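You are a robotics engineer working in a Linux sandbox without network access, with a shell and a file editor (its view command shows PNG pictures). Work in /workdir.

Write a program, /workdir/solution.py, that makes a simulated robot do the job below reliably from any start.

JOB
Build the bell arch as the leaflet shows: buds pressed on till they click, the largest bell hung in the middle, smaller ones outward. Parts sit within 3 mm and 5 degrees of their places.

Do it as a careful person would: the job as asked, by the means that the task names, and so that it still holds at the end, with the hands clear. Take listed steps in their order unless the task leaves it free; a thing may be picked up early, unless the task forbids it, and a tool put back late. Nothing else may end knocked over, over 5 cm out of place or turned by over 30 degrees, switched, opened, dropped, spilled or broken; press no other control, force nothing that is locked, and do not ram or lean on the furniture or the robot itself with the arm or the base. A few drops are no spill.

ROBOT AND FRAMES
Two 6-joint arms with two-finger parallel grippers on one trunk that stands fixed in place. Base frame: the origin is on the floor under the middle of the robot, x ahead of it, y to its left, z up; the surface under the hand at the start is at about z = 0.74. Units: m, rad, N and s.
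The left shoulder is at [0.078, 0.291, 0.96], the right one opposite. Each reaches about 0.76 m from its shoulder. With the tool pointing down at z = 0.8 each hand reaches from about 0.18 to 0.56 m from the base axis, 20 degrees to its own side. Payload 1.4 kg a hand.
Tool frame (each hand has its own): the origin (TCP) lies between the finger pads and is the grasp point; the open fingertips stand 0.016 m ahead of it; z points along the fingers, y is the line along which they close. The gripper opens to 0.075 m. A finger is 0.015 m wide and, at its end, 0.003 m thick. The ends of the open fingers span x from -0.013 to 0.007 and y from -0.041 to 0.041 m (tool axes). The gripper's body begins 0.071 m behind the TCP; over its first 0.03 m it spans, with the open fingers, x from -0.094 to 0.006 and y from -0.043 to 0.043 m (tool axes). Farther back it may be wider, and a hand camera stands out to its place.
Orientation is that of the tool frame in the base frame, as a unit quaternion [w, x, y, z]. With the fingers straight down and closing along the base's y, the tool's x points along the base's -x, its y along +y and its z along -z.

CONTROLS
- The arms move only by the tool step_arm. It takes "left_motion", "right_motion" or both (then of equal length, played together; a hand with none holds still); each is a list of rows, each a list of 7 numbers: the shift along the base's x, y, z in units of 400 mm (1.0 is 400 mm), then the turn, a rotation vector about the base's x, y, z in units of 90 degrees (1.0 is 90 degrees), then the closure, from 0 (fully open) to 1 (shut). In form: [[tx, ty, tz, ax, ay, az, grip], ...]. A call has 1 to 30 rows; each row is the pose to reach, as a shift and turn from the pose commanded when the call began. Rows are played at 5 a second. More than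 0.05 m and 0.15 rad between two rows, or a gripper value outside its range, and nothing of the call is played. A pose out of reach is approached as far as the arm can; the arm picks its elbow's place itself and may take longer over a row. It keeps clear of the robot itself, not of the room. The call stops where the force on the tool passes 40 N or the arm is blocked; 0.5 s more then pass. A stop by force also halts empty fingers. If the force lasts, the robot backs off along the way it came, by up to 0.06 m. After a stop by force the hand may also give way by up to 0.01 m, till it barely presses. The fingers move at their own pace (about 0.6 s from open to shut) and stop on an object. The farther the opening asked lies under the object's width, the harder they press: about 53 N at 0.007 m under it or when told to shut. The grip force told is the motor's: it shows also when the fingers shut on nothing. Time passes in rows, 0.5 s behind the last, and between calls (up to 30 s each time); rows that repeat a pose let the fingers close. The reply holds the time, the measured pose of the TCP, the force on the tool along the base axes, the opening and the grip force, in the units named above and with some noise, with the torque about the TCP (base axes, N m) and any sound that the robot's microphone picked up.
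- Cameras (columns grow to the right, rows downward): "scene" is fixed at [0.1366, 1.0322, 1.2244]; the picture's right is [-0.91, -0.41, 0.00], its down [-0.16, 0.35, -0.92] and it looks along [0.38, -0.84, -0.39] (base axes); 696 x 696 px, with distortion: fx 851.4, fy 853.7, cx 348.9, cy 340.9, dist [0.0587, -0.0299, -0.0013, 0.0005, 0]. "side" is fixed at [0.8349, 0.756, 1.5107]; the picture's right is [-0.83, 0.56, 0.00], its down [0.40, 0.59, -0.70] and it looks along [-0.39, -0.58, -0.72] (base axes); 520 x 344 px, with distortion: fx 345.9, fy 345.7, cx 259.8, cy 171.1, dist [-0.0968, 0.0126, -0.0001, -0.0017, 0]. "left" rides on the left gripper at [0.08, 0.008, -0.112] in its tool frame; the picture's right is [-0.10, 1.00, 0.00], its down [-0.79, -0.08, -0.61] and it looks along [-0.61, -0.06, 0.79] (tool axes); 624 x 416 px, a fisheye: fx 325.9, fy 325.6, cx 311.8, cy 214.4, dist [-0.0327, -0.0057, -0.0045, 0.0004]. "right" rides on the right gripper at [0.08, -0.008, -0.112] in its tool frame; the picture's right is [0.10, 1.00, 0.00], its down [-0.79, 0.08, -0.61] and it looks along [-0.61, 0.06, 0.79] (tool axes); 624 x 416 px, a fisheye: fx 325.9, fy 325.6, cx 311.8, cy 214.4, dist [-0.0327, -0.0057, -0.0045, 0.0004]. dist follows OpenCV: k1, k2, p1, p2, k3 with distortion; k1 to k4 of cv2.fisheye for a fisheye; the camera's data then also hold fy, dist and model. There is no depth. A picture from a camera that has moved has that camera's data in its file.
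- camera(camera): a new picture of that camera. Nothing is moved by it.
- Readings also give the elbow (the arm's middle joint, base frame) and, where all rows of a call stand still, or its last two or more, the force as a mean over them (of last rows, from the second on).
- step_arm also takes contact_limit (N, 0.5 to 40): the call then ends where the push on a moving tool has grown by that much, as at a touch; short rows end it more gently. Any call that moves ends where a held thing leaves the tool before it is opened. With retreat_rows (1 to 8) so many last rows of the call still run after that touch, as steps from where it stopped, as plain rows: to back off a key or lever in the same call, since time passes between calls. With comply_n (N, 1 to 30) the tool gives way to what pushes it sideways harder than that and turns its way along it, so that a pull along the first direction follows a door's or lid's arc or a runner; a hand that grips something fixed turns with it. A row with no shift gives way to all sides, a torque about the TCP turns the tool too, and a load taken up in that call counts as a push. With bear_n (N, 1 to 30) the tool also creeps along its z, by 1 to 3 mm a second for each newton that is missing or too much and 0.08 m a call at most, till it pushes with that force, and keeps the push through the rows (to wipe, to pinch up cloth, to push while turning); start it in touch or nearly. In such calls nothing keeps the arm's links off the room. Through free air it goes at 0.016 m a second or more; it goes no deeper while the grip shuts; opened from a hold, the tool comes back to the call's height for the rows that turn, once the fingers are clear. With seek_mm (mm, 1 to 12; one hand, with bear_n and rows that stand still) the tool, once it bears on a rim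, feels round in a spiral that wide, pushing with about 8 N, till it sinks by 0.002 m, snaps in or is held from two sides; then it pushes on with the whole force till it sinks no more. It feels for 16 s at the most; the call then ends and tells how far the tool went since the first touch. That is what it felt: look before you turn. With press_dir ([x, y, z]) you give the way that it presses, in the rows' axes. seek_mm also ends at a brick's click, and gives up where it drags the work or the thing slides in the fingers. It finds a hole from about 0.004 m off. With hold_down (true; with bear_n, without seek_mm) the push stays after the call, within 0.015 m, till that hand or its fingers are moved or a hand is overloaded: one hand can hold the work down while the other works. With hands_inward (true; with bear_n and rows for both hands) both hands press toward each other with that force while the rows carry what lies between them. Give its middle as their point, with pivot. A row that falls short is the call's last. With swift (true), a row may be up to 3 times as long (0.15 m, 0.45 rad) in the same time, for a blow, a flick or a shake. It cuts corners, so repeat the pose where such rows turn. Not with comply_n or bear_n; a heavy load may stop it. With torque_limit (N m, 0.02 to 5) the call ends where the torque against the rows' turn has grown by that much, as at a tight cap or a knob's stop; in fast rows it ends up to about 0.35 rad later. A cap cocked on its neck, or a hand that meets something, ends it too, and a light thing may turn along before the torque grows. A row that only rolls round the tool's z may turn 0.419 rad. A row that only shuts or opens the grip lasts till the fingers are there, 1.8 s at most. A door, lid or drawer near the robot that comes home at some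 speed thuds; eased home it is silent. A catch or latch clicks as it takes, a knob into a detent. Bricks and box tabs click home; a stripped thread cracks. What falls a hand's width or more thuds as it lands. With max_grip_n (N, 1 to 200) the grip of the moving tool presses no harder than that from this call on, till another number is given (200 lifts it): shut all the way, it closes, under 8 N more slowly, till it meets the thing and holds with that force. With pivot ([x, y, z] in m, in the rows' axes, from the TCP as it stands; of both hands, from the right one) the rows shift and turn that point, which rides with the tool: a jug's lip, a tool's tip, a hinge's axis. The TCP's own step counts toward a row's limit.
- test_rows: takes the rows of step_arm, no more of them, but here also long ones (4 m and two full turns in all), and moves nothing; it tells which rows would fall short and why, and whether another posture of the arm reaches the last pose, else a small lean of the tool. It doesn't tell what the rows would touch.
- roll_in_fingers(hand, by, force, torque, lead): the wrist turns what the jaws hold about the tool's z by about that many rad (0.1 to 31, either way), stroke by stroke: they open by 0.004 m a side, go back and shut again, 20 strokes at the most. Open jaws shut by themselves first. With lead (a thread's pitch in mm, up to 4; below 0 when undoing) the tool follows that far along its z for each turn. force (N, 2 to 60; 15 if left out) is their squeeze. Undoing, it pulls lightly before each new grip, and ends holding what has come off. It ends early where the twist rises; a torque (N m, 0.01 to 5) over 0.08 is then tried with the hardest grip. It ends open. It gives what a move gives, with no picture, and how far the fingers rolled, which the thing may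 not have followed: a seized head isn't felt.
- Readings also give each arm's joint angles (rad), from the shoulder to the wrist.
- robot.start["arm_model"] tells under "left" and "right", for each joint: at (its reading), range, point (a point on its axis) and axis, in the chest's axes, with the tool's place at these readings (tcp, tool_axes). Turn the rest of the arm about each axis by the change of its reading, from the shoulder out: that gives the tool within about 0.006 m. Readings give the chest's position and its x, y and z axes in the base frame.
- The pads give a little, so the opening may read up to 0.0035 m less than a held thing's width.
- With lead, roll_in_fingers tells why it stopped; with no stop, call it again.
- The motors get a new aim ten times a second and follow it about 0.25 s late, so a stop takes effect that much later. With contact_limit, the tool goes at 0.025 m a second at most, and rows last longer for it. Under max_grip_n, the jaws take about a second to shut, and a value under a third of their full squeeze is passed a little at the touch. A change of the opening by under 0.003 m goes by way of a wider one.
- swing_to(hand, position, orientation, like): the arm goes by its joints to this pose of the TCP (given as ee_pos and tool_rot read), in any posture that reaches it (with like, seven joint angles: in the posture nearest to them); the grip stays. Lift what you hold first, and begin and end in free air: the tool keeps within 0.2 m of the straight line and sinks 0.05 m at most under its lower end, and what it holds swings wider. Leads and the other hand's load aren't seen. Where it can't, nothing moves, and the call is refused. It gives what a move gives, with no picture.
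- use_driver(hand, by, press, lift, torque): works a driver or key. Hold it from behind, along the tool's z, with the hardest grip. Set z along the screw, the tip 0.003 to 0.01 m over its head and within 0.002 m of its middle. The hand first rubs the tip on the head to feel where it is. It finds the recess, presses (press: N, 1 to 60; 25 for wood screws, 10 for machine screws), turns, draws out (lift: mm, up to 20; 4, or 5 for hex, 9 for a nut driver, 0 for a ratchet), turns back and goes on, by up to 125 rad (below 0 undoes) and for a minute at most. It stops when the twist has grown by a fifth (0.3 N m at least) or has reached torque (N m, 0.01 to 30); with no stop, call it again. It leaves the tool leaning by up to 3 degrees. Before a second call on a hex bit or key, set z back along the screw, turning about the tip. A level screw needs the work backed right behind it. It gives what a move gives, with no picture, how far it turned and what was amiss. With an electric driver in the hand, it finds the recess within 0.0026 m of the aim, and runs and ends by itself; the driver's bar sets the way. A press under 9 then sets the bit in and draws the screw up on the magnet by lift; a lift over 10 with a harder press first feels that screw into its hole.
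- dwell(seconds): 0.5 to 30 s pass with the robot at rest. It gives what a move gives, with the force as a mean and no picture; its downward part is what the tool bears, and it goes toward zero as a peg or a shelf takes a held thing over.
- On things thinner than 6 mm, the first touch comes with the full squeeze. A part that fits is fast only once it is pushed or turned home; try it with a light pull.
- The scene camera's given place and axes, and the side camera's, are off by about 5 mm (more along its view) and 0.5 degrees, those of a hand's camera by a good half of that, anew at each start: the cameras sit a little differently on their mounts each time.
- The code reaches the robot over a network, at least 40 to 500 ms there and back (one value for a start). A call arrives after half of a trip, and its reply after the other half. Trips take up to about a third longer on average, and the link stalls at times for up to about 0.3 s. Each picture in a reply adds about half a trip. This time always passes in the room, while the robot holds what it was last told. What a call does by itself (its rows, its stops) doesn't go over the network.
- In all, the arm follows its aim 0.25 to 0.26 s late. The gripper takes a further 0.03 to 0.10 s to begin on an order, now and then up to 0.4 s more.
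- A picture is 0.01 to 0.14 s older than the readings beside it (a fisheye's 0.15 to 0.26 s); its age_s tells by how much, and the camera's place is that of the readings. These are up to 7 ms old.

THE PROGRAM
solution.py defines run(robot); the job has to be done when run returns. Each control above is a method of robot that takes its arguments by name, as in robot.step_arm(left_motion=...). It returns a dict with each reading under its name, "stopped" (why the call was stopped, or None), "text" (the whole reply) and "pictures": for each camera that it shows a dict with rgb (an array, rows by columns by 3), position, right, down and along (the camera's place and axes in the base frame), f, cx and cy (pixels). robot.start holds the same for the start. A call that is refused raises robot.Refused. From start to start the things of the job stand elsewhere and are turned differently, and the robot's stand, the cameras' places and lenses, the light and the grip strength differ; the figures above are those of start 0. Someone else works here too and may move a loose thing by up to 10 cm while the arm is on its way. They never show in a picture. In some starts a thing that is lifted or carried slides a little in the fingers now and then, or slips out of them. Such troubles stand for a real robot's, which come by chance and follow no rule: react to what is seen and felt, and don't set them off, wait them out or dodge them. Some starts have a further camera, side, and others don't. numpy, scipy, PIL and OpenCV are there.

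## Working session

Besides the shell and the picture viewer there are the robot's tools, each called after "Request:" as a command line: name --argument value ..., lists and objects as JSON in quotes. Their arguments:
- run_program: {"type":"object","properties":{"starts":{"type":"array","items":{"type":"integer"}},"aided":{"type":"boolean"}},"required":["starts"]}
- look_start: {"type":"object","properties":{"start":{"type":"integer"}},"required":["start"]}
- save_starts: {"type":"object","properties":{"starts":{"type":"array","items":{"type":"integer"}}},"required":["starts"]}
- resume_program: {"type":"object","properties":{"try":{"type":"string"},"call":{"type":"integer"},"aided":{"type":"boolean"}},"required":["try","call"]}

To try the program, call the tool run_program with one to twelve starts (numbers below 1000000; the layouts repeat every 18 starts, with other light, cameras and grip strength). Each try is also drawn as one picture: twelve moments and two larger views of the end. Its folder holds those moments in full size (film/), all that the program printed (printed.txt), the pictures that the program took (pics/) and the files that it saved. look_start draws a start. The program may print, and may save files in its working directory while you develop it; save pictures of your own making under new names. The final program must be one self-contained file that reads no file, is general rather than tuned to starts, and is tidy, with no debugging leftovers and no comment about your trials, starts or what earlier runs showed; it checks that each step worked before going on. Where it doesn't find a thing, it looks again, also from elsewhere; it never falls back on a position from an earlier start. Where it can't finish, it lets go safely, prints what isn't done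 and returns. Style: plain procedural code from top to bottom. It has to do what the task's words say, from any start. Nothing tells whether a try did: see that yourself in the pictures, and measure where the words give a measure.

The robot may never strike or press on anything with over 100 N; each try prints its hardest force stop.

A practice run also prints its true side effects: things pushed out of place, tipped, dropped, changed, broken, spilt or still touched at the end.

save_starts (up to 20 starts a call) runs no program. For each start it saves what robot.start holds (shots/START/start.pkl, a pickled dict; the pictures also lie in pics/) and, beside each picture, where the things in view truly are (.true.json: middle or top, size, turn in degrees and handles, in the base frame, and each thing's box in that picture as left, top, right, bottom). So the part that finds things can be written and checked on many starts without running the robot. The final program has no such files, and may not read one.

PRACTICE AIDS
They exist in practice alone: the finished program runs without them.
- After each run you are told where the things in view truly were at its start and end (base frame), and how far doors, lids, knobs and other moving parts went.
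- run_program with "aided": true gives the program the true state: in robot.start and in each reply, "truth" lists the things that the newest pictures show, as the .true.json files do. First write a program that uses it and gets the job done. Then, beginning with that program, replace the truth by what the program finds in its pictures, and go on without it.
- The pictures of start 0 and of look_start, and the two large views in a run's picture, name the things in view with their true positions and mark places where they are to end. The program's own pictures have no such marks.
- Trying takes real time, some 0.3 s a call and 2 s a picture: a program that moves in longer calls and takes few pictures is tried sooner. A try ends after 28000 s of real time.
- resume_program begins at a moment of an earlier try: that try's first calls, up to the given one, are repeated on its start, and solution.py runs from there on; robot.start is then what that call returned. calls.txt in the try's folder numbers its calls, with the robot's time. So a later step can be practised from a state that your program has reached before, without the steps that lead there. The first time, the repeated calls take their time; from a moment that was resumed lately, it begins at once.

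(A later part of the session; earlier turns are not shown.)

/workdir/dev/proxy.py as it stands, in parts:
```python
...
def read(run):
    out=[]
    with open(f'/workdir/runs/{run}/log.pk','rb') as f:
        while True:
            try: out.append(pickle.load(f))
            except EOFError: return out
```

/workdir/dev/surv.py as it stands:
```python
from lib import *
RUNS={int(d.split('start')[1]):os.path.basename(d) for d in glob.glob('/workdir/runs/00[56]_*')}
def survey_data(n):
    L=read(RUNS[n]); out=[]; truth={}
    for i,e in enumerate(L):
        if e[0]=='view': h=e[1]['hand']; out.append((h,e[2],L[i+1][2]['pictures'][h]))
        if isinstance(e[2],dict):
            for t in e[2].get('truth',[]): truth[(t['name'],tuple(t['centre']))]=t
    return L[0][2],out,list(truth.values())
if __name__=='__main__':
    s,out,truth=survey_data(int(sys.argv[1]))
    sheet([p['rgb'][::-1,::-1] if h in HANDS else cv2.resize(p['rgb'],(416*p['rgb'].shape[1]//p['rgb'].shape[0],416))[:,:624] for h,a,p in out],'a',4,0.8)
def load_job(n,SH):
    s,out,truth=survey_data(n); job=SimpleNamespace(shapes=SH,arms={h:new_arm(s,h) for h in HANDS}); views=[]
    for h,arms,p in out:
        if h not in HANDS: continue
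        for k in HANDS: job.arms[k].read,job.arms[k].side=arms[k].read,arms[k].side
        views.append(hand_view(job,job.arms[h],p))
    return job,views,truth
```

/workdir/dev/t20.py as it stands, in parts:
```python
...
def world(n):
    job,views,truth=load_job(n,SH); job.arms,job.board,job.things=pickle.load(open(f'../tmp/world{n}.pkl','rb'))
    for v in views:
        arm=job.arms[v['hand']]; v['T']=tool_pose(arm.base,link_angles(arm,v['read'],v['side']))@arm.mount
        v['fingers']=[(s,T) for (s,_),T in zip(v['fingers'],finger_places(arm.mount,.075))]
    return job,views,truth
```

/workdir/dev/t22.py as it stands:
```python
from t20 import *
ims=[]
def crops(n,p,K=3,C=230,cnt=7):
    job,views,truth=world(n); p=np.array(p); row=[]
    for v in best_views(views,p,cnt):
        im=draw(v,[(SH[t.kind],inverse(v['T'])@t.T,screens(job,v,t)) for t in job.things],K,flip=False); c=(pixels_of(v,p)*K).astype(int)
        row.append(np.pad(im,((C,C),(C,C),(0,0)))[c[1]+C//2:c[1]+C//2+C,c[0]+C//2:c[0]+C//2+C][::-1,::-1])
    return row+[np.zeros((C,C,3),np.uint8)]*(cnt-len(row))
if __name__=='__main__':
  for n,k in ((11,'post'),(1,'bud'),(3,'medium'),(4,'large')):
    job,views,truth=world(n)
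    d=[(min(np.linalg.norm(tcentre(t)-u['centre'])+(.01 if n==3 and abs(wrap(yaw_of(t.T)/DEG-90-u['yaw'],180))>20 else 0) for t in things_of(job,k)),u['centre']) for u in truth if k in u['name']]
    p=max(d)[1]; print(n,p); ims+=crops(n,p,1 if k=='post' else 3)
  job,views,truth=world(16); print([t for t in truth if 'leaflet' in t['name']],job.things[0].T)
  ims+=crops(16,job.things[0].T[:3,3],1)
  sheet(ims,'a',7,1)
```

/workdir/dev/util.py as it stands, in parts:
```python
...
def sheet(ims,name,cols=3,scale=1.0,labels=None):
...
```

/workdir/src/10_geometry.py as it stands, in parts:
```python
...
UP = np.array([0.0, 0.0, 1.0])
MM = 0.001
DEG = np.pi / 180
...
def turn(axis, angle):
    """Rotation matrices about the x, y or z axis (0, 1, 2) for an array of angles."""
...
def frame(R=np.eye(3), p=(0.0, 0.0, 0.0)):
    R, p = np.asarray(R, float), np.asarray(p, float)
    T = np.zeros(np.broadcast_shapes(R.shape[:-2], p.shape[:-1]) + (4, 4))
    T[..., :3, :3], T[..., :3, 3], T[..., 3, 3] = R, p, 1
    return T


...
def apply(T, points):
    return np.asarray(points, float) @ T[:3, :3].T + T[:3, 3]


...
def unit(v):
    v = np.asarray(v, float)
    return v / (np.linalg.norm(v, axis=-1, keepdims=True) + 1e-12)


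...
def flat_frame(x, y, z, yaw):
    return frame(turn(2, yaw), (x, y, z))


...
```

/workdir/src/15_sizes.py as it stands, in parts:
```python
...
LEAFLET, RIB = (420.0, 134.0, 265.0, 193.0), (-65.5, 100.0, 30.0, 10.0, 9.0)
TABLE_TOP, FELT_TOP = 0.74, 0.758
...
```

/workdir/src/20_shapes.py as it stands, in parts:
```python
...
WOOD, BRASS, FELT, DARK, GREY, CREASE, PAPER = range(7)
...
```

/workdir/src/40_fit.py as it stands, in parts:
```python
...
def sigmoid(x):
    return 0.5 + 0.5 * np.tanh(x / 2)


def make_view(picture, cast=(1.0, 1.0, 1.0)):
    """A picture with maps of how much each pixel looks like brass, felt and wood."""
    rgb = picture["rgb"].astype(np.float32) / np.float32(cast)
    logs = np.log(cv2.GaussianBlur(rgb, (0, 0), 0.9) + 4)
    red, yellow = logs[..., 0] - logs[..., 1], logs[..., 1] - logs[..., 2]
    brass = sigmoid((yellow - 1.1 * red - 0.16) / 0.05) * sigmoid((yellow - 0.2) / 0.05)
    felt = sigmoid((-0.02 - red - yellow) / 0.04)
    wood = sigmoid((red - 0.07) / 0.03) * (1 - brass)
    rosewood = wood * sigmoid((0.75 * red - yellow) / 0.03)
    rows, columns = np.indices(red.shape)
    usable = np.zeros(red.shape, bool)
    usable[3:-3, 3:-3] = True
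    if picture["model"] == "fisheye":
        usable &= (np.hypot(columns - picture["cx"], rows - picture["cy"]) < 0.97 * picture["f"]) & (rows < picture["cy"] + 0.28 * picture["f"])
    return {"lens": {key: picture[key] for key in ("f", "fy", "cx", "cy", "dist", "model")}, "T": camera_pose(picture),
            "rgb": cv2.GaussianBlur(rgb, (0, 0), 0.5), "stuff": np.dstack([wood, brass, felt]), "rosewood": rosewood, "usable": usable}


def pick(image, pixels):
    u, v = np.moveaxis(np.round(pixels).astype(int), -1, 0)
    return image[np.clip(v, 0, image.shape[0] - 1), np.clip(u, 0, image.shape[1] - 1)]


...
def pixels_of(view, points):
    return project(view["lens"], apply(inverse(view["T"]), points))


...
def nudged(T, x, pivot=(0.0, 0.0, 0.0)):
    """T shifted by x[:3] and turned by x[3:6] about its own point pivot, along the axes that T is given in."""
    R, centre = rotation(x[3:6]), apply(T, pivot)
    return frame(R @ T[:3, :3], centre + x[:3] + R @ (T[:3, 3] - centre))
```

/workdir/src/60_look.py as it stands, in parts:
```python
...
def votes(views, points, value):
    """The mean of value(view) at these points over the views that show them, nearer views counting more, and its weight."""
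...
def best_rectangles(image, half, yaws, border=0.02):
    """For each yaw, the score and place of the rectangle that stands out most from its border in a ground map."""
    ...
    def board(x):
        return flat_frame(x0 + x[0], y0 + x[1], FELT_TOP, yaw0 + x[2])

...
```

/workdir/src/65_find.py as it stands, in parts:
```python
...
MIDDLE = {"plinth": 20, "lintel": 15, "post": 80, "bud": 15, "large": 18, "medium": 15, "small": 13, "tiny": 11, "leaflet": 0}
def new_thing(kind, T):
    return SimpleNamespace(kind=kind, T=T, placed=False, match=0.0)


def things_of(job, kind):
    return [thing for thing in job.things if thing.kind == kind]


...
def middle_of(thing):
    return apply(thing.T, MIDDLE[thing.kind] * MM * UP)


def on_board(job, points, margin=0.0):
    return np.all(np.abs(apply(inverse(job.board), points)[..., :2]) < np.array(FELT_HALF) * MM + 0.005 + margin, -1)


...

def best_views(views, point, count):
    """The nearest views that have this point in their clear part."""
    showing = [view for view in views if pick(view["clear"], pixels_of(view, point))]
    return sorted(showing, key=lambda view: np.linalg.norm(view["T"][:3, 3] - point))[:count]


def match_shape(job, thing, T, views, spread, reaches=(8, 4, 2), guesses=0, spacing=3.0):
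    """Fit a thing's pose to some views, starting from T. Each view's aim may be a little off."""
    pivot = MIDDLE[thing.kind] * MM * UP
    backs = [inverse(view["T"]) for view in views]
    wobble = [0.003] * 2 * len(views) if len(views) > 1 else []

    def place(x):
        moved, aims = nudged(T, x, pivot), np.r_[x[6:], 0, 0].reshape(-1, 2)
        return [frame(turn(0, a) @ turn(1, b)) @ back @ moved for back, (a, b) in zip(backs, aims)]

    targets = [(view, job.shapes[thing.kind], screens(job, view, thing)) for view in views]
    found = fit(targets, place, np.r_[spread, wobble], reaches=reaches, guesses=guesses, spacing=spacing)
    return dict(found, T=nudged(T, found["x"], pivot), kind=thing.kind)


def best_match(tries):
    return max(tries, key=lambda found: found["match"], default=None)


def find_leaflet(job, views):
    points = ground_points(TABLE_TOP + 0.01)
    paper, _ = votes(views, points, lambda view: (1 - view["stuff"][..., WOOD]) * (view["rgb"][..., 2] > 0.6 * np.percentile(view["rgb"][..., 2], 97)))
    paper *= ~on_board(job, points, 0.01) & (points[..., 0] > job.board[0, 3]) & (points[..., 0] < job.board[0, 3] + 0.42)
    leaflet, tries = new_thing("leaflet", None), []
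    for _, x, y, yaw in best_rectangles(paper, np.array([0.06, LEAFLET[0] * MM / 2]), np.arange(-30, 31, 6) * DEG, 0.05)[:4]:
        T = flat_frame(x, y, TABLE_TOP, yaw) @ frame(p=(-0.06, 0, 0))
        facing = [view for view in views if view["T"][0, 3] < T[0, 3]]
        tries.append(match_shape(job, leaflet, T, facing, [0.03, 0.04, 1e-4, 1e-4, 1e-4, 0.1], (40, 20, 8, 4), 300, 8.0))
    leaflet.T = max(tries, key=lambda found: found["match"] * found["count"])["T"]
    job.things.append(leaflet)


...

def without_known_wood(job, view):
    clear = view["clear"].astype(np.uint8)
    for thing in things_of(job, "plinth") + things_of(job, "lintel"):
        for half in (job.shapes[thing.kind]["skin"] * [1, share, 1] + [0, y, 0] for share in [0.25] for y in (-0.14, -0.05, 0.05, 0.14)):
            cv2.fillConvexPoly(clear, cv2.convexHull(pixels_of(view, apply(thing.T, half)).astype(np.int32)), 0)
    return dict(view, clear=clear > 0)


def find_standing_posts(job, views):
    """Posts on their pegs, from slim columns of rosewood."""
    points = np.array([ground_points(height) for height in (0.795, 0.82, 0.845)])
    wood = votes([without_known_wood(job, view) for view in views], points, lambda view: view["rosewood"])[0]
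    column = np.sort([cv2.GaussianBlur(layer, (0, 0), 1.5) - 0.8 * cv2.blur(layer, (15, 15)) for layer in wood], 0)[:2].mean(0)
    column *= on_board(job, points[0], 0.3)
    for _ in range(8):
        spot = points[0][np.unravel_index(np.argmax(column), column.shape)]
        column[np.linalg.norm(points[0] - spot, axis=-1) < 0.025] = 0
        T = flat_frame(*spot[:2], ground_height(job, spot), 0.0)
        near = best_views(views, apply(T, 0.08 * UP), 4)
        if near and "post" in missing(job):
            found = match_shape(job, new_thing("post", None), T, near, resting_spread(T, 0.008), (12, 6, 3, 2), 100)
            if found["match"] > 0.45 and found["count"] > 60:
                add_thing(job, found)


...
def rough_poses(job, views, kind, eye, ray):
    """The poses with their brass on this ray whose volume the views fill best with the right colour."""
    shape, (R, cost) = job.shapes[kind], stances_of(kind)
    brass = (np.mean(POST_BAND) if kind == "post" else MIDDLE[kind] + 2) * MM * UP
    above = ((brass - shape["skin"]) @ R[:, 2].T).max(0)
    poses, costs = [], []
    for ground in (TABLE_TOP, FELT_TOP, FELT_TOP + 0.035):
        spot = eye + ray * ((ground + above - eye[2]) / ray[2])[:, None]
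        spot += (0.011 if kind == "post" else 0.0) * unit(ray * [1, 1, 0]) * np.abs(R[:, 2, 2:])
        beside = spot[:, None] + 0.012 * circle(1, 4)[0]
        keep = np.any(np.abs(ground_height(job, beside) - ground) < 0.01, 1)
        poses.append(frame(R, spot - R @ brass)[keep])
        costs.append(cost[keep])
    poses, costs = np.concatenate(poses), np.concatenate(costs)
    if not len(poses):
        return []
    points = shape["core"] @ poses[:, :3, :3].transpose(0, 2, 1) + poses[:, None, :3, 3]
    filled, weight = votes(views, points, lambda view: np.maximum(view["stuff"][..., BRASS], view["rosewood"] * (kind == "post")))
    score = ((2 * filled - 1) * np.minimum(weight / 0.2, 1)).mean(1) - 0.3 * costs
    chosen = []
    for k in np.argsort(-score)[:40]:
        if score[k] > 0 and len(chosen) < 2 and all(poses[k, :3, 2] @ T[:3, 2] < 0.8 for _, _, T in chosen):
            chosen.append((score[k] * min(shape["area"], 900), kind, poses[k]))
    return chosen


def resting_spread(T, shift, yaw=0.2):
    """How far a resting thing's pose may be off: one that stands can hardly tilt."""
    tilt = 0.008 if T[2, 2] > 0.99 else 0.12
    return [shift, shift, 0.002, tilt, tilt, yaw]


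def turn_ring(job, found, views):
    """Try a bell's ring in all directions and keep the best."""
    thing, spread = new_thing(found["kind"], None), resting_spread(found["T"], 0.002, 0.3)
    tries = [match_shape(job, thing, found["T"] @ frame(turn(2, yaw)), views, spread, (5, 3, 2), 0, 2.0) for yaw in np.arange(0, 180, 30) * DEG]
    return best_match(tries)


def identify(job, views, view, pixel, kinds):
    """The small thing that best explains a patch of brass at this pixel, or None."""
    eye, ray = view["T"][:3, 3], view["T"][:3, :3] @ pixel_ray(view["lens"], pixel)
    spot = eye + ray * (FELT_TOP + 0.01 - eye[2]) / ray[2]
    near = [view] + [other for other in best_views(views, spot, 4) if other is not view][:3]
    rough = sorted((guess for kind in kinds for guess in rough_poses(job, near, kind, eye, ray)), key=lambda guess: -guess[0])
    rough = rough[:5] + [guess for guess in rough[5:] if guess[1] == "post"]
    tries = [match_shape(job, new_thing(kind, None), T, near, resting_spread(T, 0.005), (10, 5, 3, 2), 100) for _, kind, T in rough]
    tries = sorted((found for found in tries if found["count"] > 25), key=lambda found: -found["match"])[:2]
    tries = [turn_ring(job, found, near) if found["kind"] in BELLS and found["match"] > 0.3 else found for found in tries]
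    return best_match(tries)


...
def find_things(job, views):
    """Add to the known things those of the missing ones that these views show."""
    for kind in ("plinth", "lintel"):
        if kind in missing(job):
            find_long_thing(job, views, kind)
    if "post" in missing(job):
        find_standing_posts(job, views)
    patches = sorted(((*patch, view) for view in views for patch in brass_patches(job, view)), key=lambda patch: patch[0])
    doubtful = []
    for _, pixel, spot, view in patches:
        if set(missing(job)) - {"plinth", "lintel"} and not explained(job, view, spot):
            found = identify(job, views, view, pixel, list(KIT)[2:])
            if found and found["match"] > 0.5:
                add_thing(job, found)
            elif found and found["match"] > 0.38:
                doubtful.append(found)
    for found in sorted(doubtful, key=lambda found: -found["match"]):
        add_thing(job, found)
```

View /workdir/tmp/a.png

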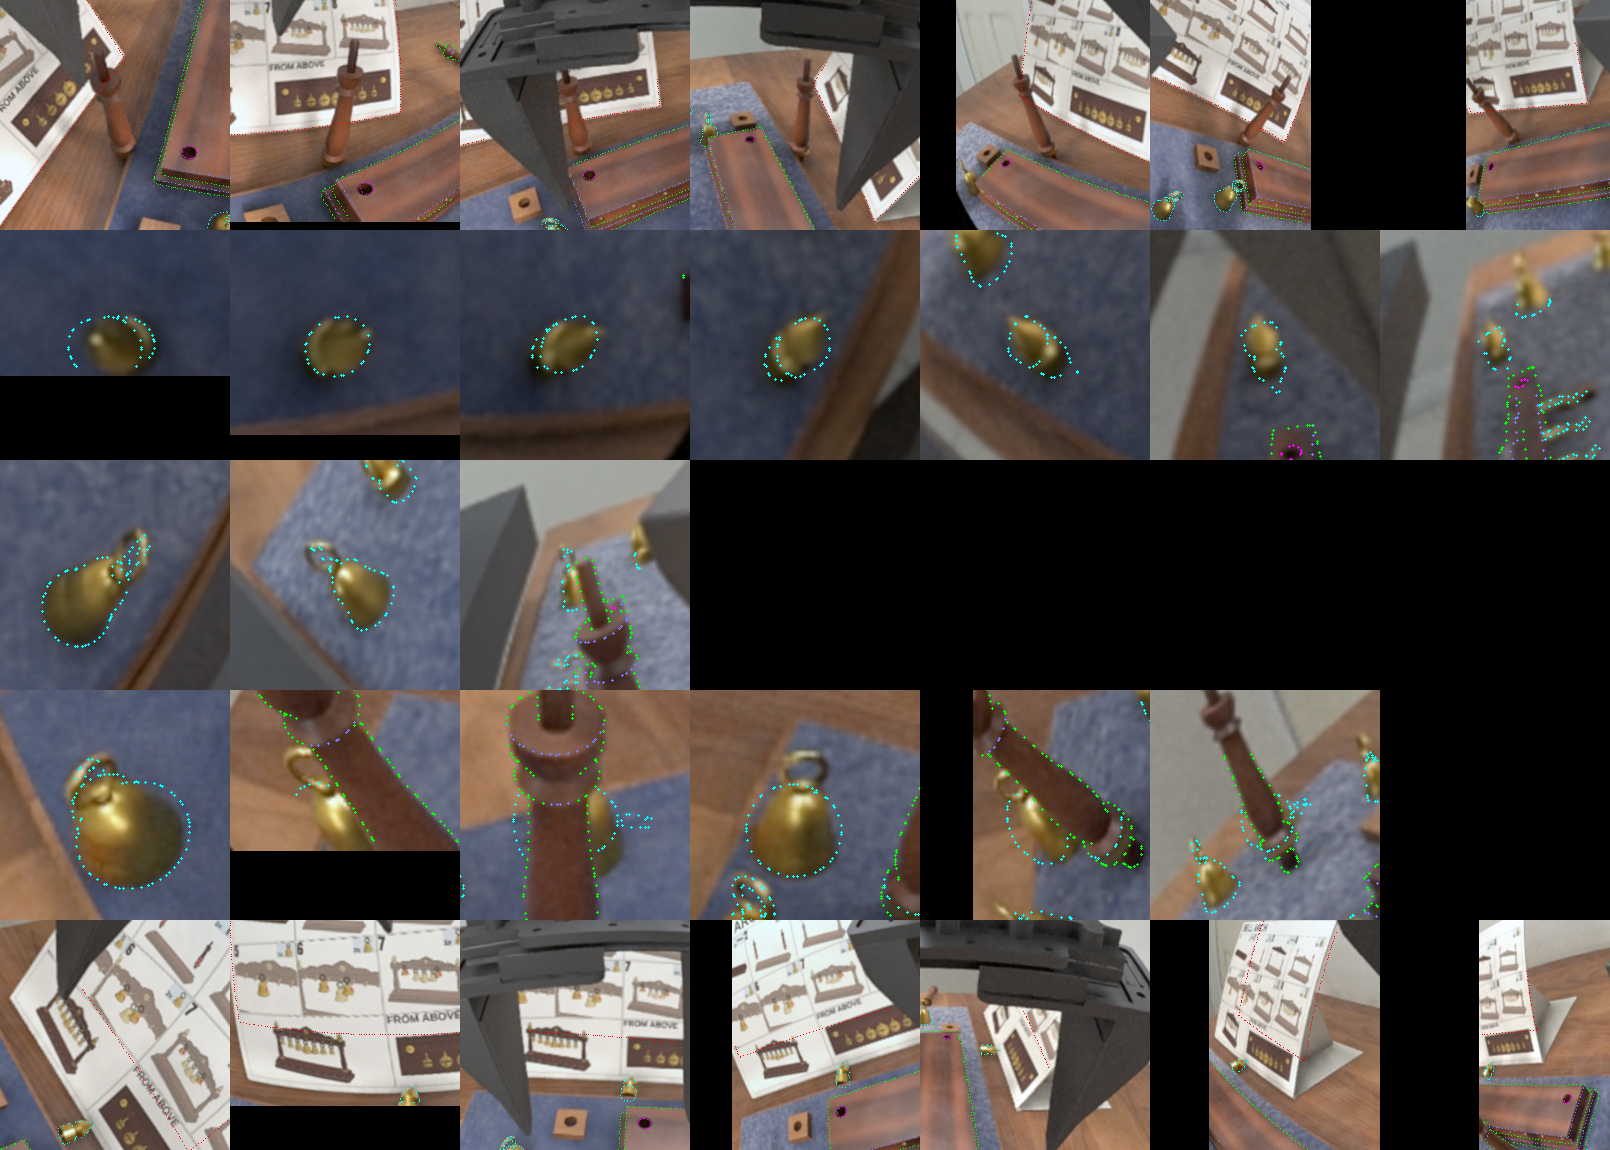

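```bash
cd /workdir; python - <<'E'
p='src/65_find.py'; t=open(p).read()
t=t.replace('''    leaflet, tries = new_thing("leaflet", None), []
    for _, x, y, yaw in best_rectangles(paper, np.array([0.06, LEAFLET[0] * MM / 2]), np.arange(-30, 31, 6) * DEG, 0.05)[:4]:
        T = flat_frame(x, y, TABLE_TOP, yaw) @ frame(p=(-0.06, 0, 0))
''','''    front = (paper > 0.3) * (np.cumsum(paper > 0.3, 0) * GROUND_CELL < 0.05)
    leaflet, tries = new_thing("leaflet", None), []
    for _, x, y, yaw in best_rectangles(front, np.array([0.025, LEAFLET[0] * MM / 2]), np.arange(-30, 31, 5) * DEG, 0.05)[:4]:
        T = flat_frame(x, y, TABLE_TOP, yaw) @ frame(p=(-0.025, 0, 0))
''').replace('& (points[..., 0] < job.board[0, 3] + 0.42)','& on_board(job, points, 0.25)')
a=t.index('def best_views'); b=t.index('def match_shape')
t=t[:a]+'''def best_views(views, point, count):
    """Near views from differing directions that have this point in their clear part."""
    showing, chosen = [view for view in views if pick(view["clear"], pixels_of(view, point))], []

    def cost(view):
        ray = view["T"][:3, 3] - point
        likeness = max([unit(ray) @ unit(other["T"][:3, 3] - point) for other in chosen] + [0.8])
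        return np.linalg.norm(ray) + likeness

    while showing and len(chosen) < count:
        chosen.append(showing.pop(int(np.argmin([cost(view) for view in showing]))))
    return chosen


'''+t[b:]
a=t.index('def without_known_wood'); b=t.index('def find_standing_posts')
t=t[:a]+'''def without_known_wood(job, view):
    """The view with the wooden things that are known already taken out of its clear part."""
    wood = np.zeros(view["clear"].shape, np.uint8)
    for thing in things_of(job, "plinth") + things_of(job, "lintel") + things_of(job, "post"):
        skin = job.shapes[thing.kind]["skin"]
        for piece in (skin[np.abs(skin[:, 1] - y) < 0.06] for y in np.unique(np.round(skin[:, 1], 1))):
            cv2.fillConvexPoly(wood, cv2.convexHull(pixels_of(view, apply(thing.T, piece)).astype(np.int32)), 1)
    return dict(view, clear=view["clear"] & ((wood == 0) | (view["stuff"][..., BRASS] > 0.5)))


'''+t[b:]
t=t.replace('''    filled, weight = votes(views, points, lambda view: np.maximum(view["stuff"][..., BRASS], view["rosewood"] * (kind == "post")))
    score = ((2 * filled - 1) * np.minimum(weight / 0.2, 1)).mean(1) - 0.3 * costs
    chosen = []
    for k in np.argsort(-score)[:40]:
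        if score[k] > 0 and len(chosen) < 2 and all(poses[k, :3, 2] @ T[:3, 2] < 0.8 for _, _, T in chosen):
            chosen.append((score[k] * min(shape["area"], 900), kind, poses[k]))
    return chosen
''','''    if kind == "post":
        flanks = points + 0.022 * unit(np.cross(poses[:, None, :3, 2], ray)) * np.sign(shape["core"][:, :1])
        score = (votes(views, points, lambda view: view["rosewood"])[0] - votes(views, flanks, lambda view: view["rosewood"])[0]).mean(1)
    else:
        filled, weight = votes(views, points, lambda view: view["stuff"][..., BRASS])
        score = ((2 * filled - 1) * np.minimum(weight / 0.2, 1)).mean(1)
    score, standing = score - 0.3 * costs, poses[:, 2, 2] > 0.99
    best = [np.flatnonzero(group)[np.argmax(score[group])] for group in (standing, ~standing & (costs == 0), costs > 0) if group.any()]
    return [(score[k] * shape["area"], kind, poses[k]) for k in best if score[k] > 0.05]
''')
a=t.index('    rough = rough[:5]'); b=t.index('    tries = sorted((found')
t=t[:a]+'''    rough = [guess for guess in rough if guess[1] != "post"][:7] + [guess for guess in rough if guess[1] == "post"]
    tries = [settled_match(job, new_thing(kind, None), T, near, 0.005, (10, 5, 3, 2), 100) for _, kind, T in rough]
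'''+t[b:]
t=t.replace('''def turn_ring(''','''def settled_match(job, thing, T, views, shift, reaches, guesses):
    """Fit a thing that rests on something. Poses in which it could not rest by itself count for less."""
    found = match_shape(job, thing, T, views, resting_spread(T, shift), reaches, guesses)
    T = found["T"]
    if 0.95 < T[2, 2] < 0.995:
        upright = nudged(T, np.r_[0, 0, 0, np.cross(T[:3, 2], UP)], MIDDLE[thing.kind] * MM * UP)
        return best_match([dict(found, match=found["match"] - 0.05), match_shape(job, thing, upright, views, resting_spread(upright, shift), reaches)])
    return dict(found, match=found["match"] - 0.04 * (not (T[2, 2] > 0.99 or -0.35 < T[2, 2] < 0.1)))


def turn_ring(''')
t=t.replace('''    return best_match(tries)


def brass''','''    return best_match(tries)


def brass''')
t=t.replace('''    tries = [match_shape(job, thing, found["T"] @ frame(turn(2, yaw)), views, spread, (5, 3, 2), 0, 2.0) for yaw in np.arange(0, 180, 30) * DEG]
    return best_match(tries)''','''    turned = [found["T"] @ frame(turn(2, yaw)) for yaw in np.arange(0, 180, 30) * DEG]
    return best_match([settled_match(job, thing, T, views, 0.002, (4, 2, 2), 0) for T in turned])''').replace('''    thing, spread = new_thing(found["kind"], None), resting_spread(found["T"], 0.002, 0.3)
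''','''    thing = new_thing(found["kind"], None)
''')
t=t.replace('''    patches = sorted(''','''    views = [without_known_wood(job, view) for view in views]
    patches = sorted(''')
open(p,'w').write(t)
p='src/40_fit.py'; t=open(p).read()
t=t.replace("sigmoid((0.75 * red - yellow) / 0.03)","sigmoid((0.8 * red - yellow) / 0.04)")
open(p,'w').write(t)
E
cd dev; (python t20.py 0 1 2 3 4 5 6 7 > ../tmp/o1.txt 2>&1 &) ; python t20.py 8 11 12 13 14 16 17; sleep 25; cat ../tmp/o1.txt
```

```text
8 1+14s lea0 pli76 lin67 pos65 tin50 lar52 med56 bud53 tin51 med56 sma56 bud58 sma55 pos40 MISSING 
11 1+18s lea0 pli66 lin64 med56 sma56 bud52 tin54 bud55 tin56 med54 lar55 pos53 sma52 pos39 MISSING 
12 1+24s lea0[!d7 t0/0 y-0] pli64 lin61 pos61 pos57 bud62 bud58 tin53 med58 sma53[!d7 t0/0 y-2] lar52 med55 tin48 sma44 MISSING 
13 1+19s lea0 pli65 lin69 pos59 bud58 tin53 tin58 sma54 med59 med50 bud62 lar56 sma52 pos53 MISSING 
14 1+21s lea0 pli59 lin53 pos63 pos63 bud59 tin56 sma51 med50 med61 lar50 bud50 tin49 sma48 MISSING 
16 1+35s lea0 pli70 lin64 pos58 bud56 tin59 bud56 tin50 lar49 sma48 sma47 med46 pos44 med41 MISSING 
17 1+26s lea0 pli73 lin64 pos59 pos58 med55 med55 sma53 bud55 bud56[!d339 t29/0 y0] tin53 lar53 tin51 sma44 MISSING 
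0 1+39s lea0 pli64 lin68 pos59 pos55 bud52 med52 sma52 bud51 tin50 med49 lar47 tin47 sma46 MISSING 
1 1+19s lea0 pli66 lin64 pos53 pos54 sma50 bud55 tin55 tin53 med54 lar51 sma52 bud51 med50 MISSING 
2 1+20s lea0 pli65 lin69 pos54 pos62 sma50 med53 bud56 bud53 tin51 lar56 med50 sma47 tin45 MISSING 
3 1+14s lea0 pli67 lin63 pos60 tin58 lar51 bud59 med53 bud56 sma53 sma54 tin61[!d4 t0/0 y8] med59[!d2 t0/0 y-48] pos42 MISSING 
4 1+22s lea0 pli75 lin60 pos65 pos52 med52 tin54 bud58 lar59 tin50 sma60 bud68 med58 sma49 MISSING 
5 1+25s lea0[!d9000 t0/0 y-6] pli66 lin62 pos69 pos60 lar55 bud57 bud68 med55 med53 sma58[!d3 t0/0 y-8] sma51 tin45 tin45 MISSING 
6 1+23s lea0[!d7 t0/0 y-1] pli71 lin65 pos67 pos56 sma57 bud63 bud59 sma51 lar60 med61 med50 tin49 tin47 MISSING 
7 1+14s lea0 pli60 lin68 pos64 pos57 sma53 bud64 med54 bud61 lar57 tin55 med64 tin56 sma62 MISSING 
```

```bash
cd /workdir/dev; cat > t23.py <<'E'
from t22 import *
job,views,truth=world(17); t=[t for t in things_of(job,'bud') if t.T[2,2]<.95][0]; print(t.T[:3,3]); ims=crops(17,middle_of(t))
for n in (8,11,3):
    job,views,truth=world(n); t=[t for t in things_of(job,'post') if t.T[2,2]<.95][0]; ims+=crops(n,middle_of(t),2,230)
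sheet(ims,'a',7,1)
E
python t23.py; cd ..
```

```text
[0.56 0.27 0.75]
```

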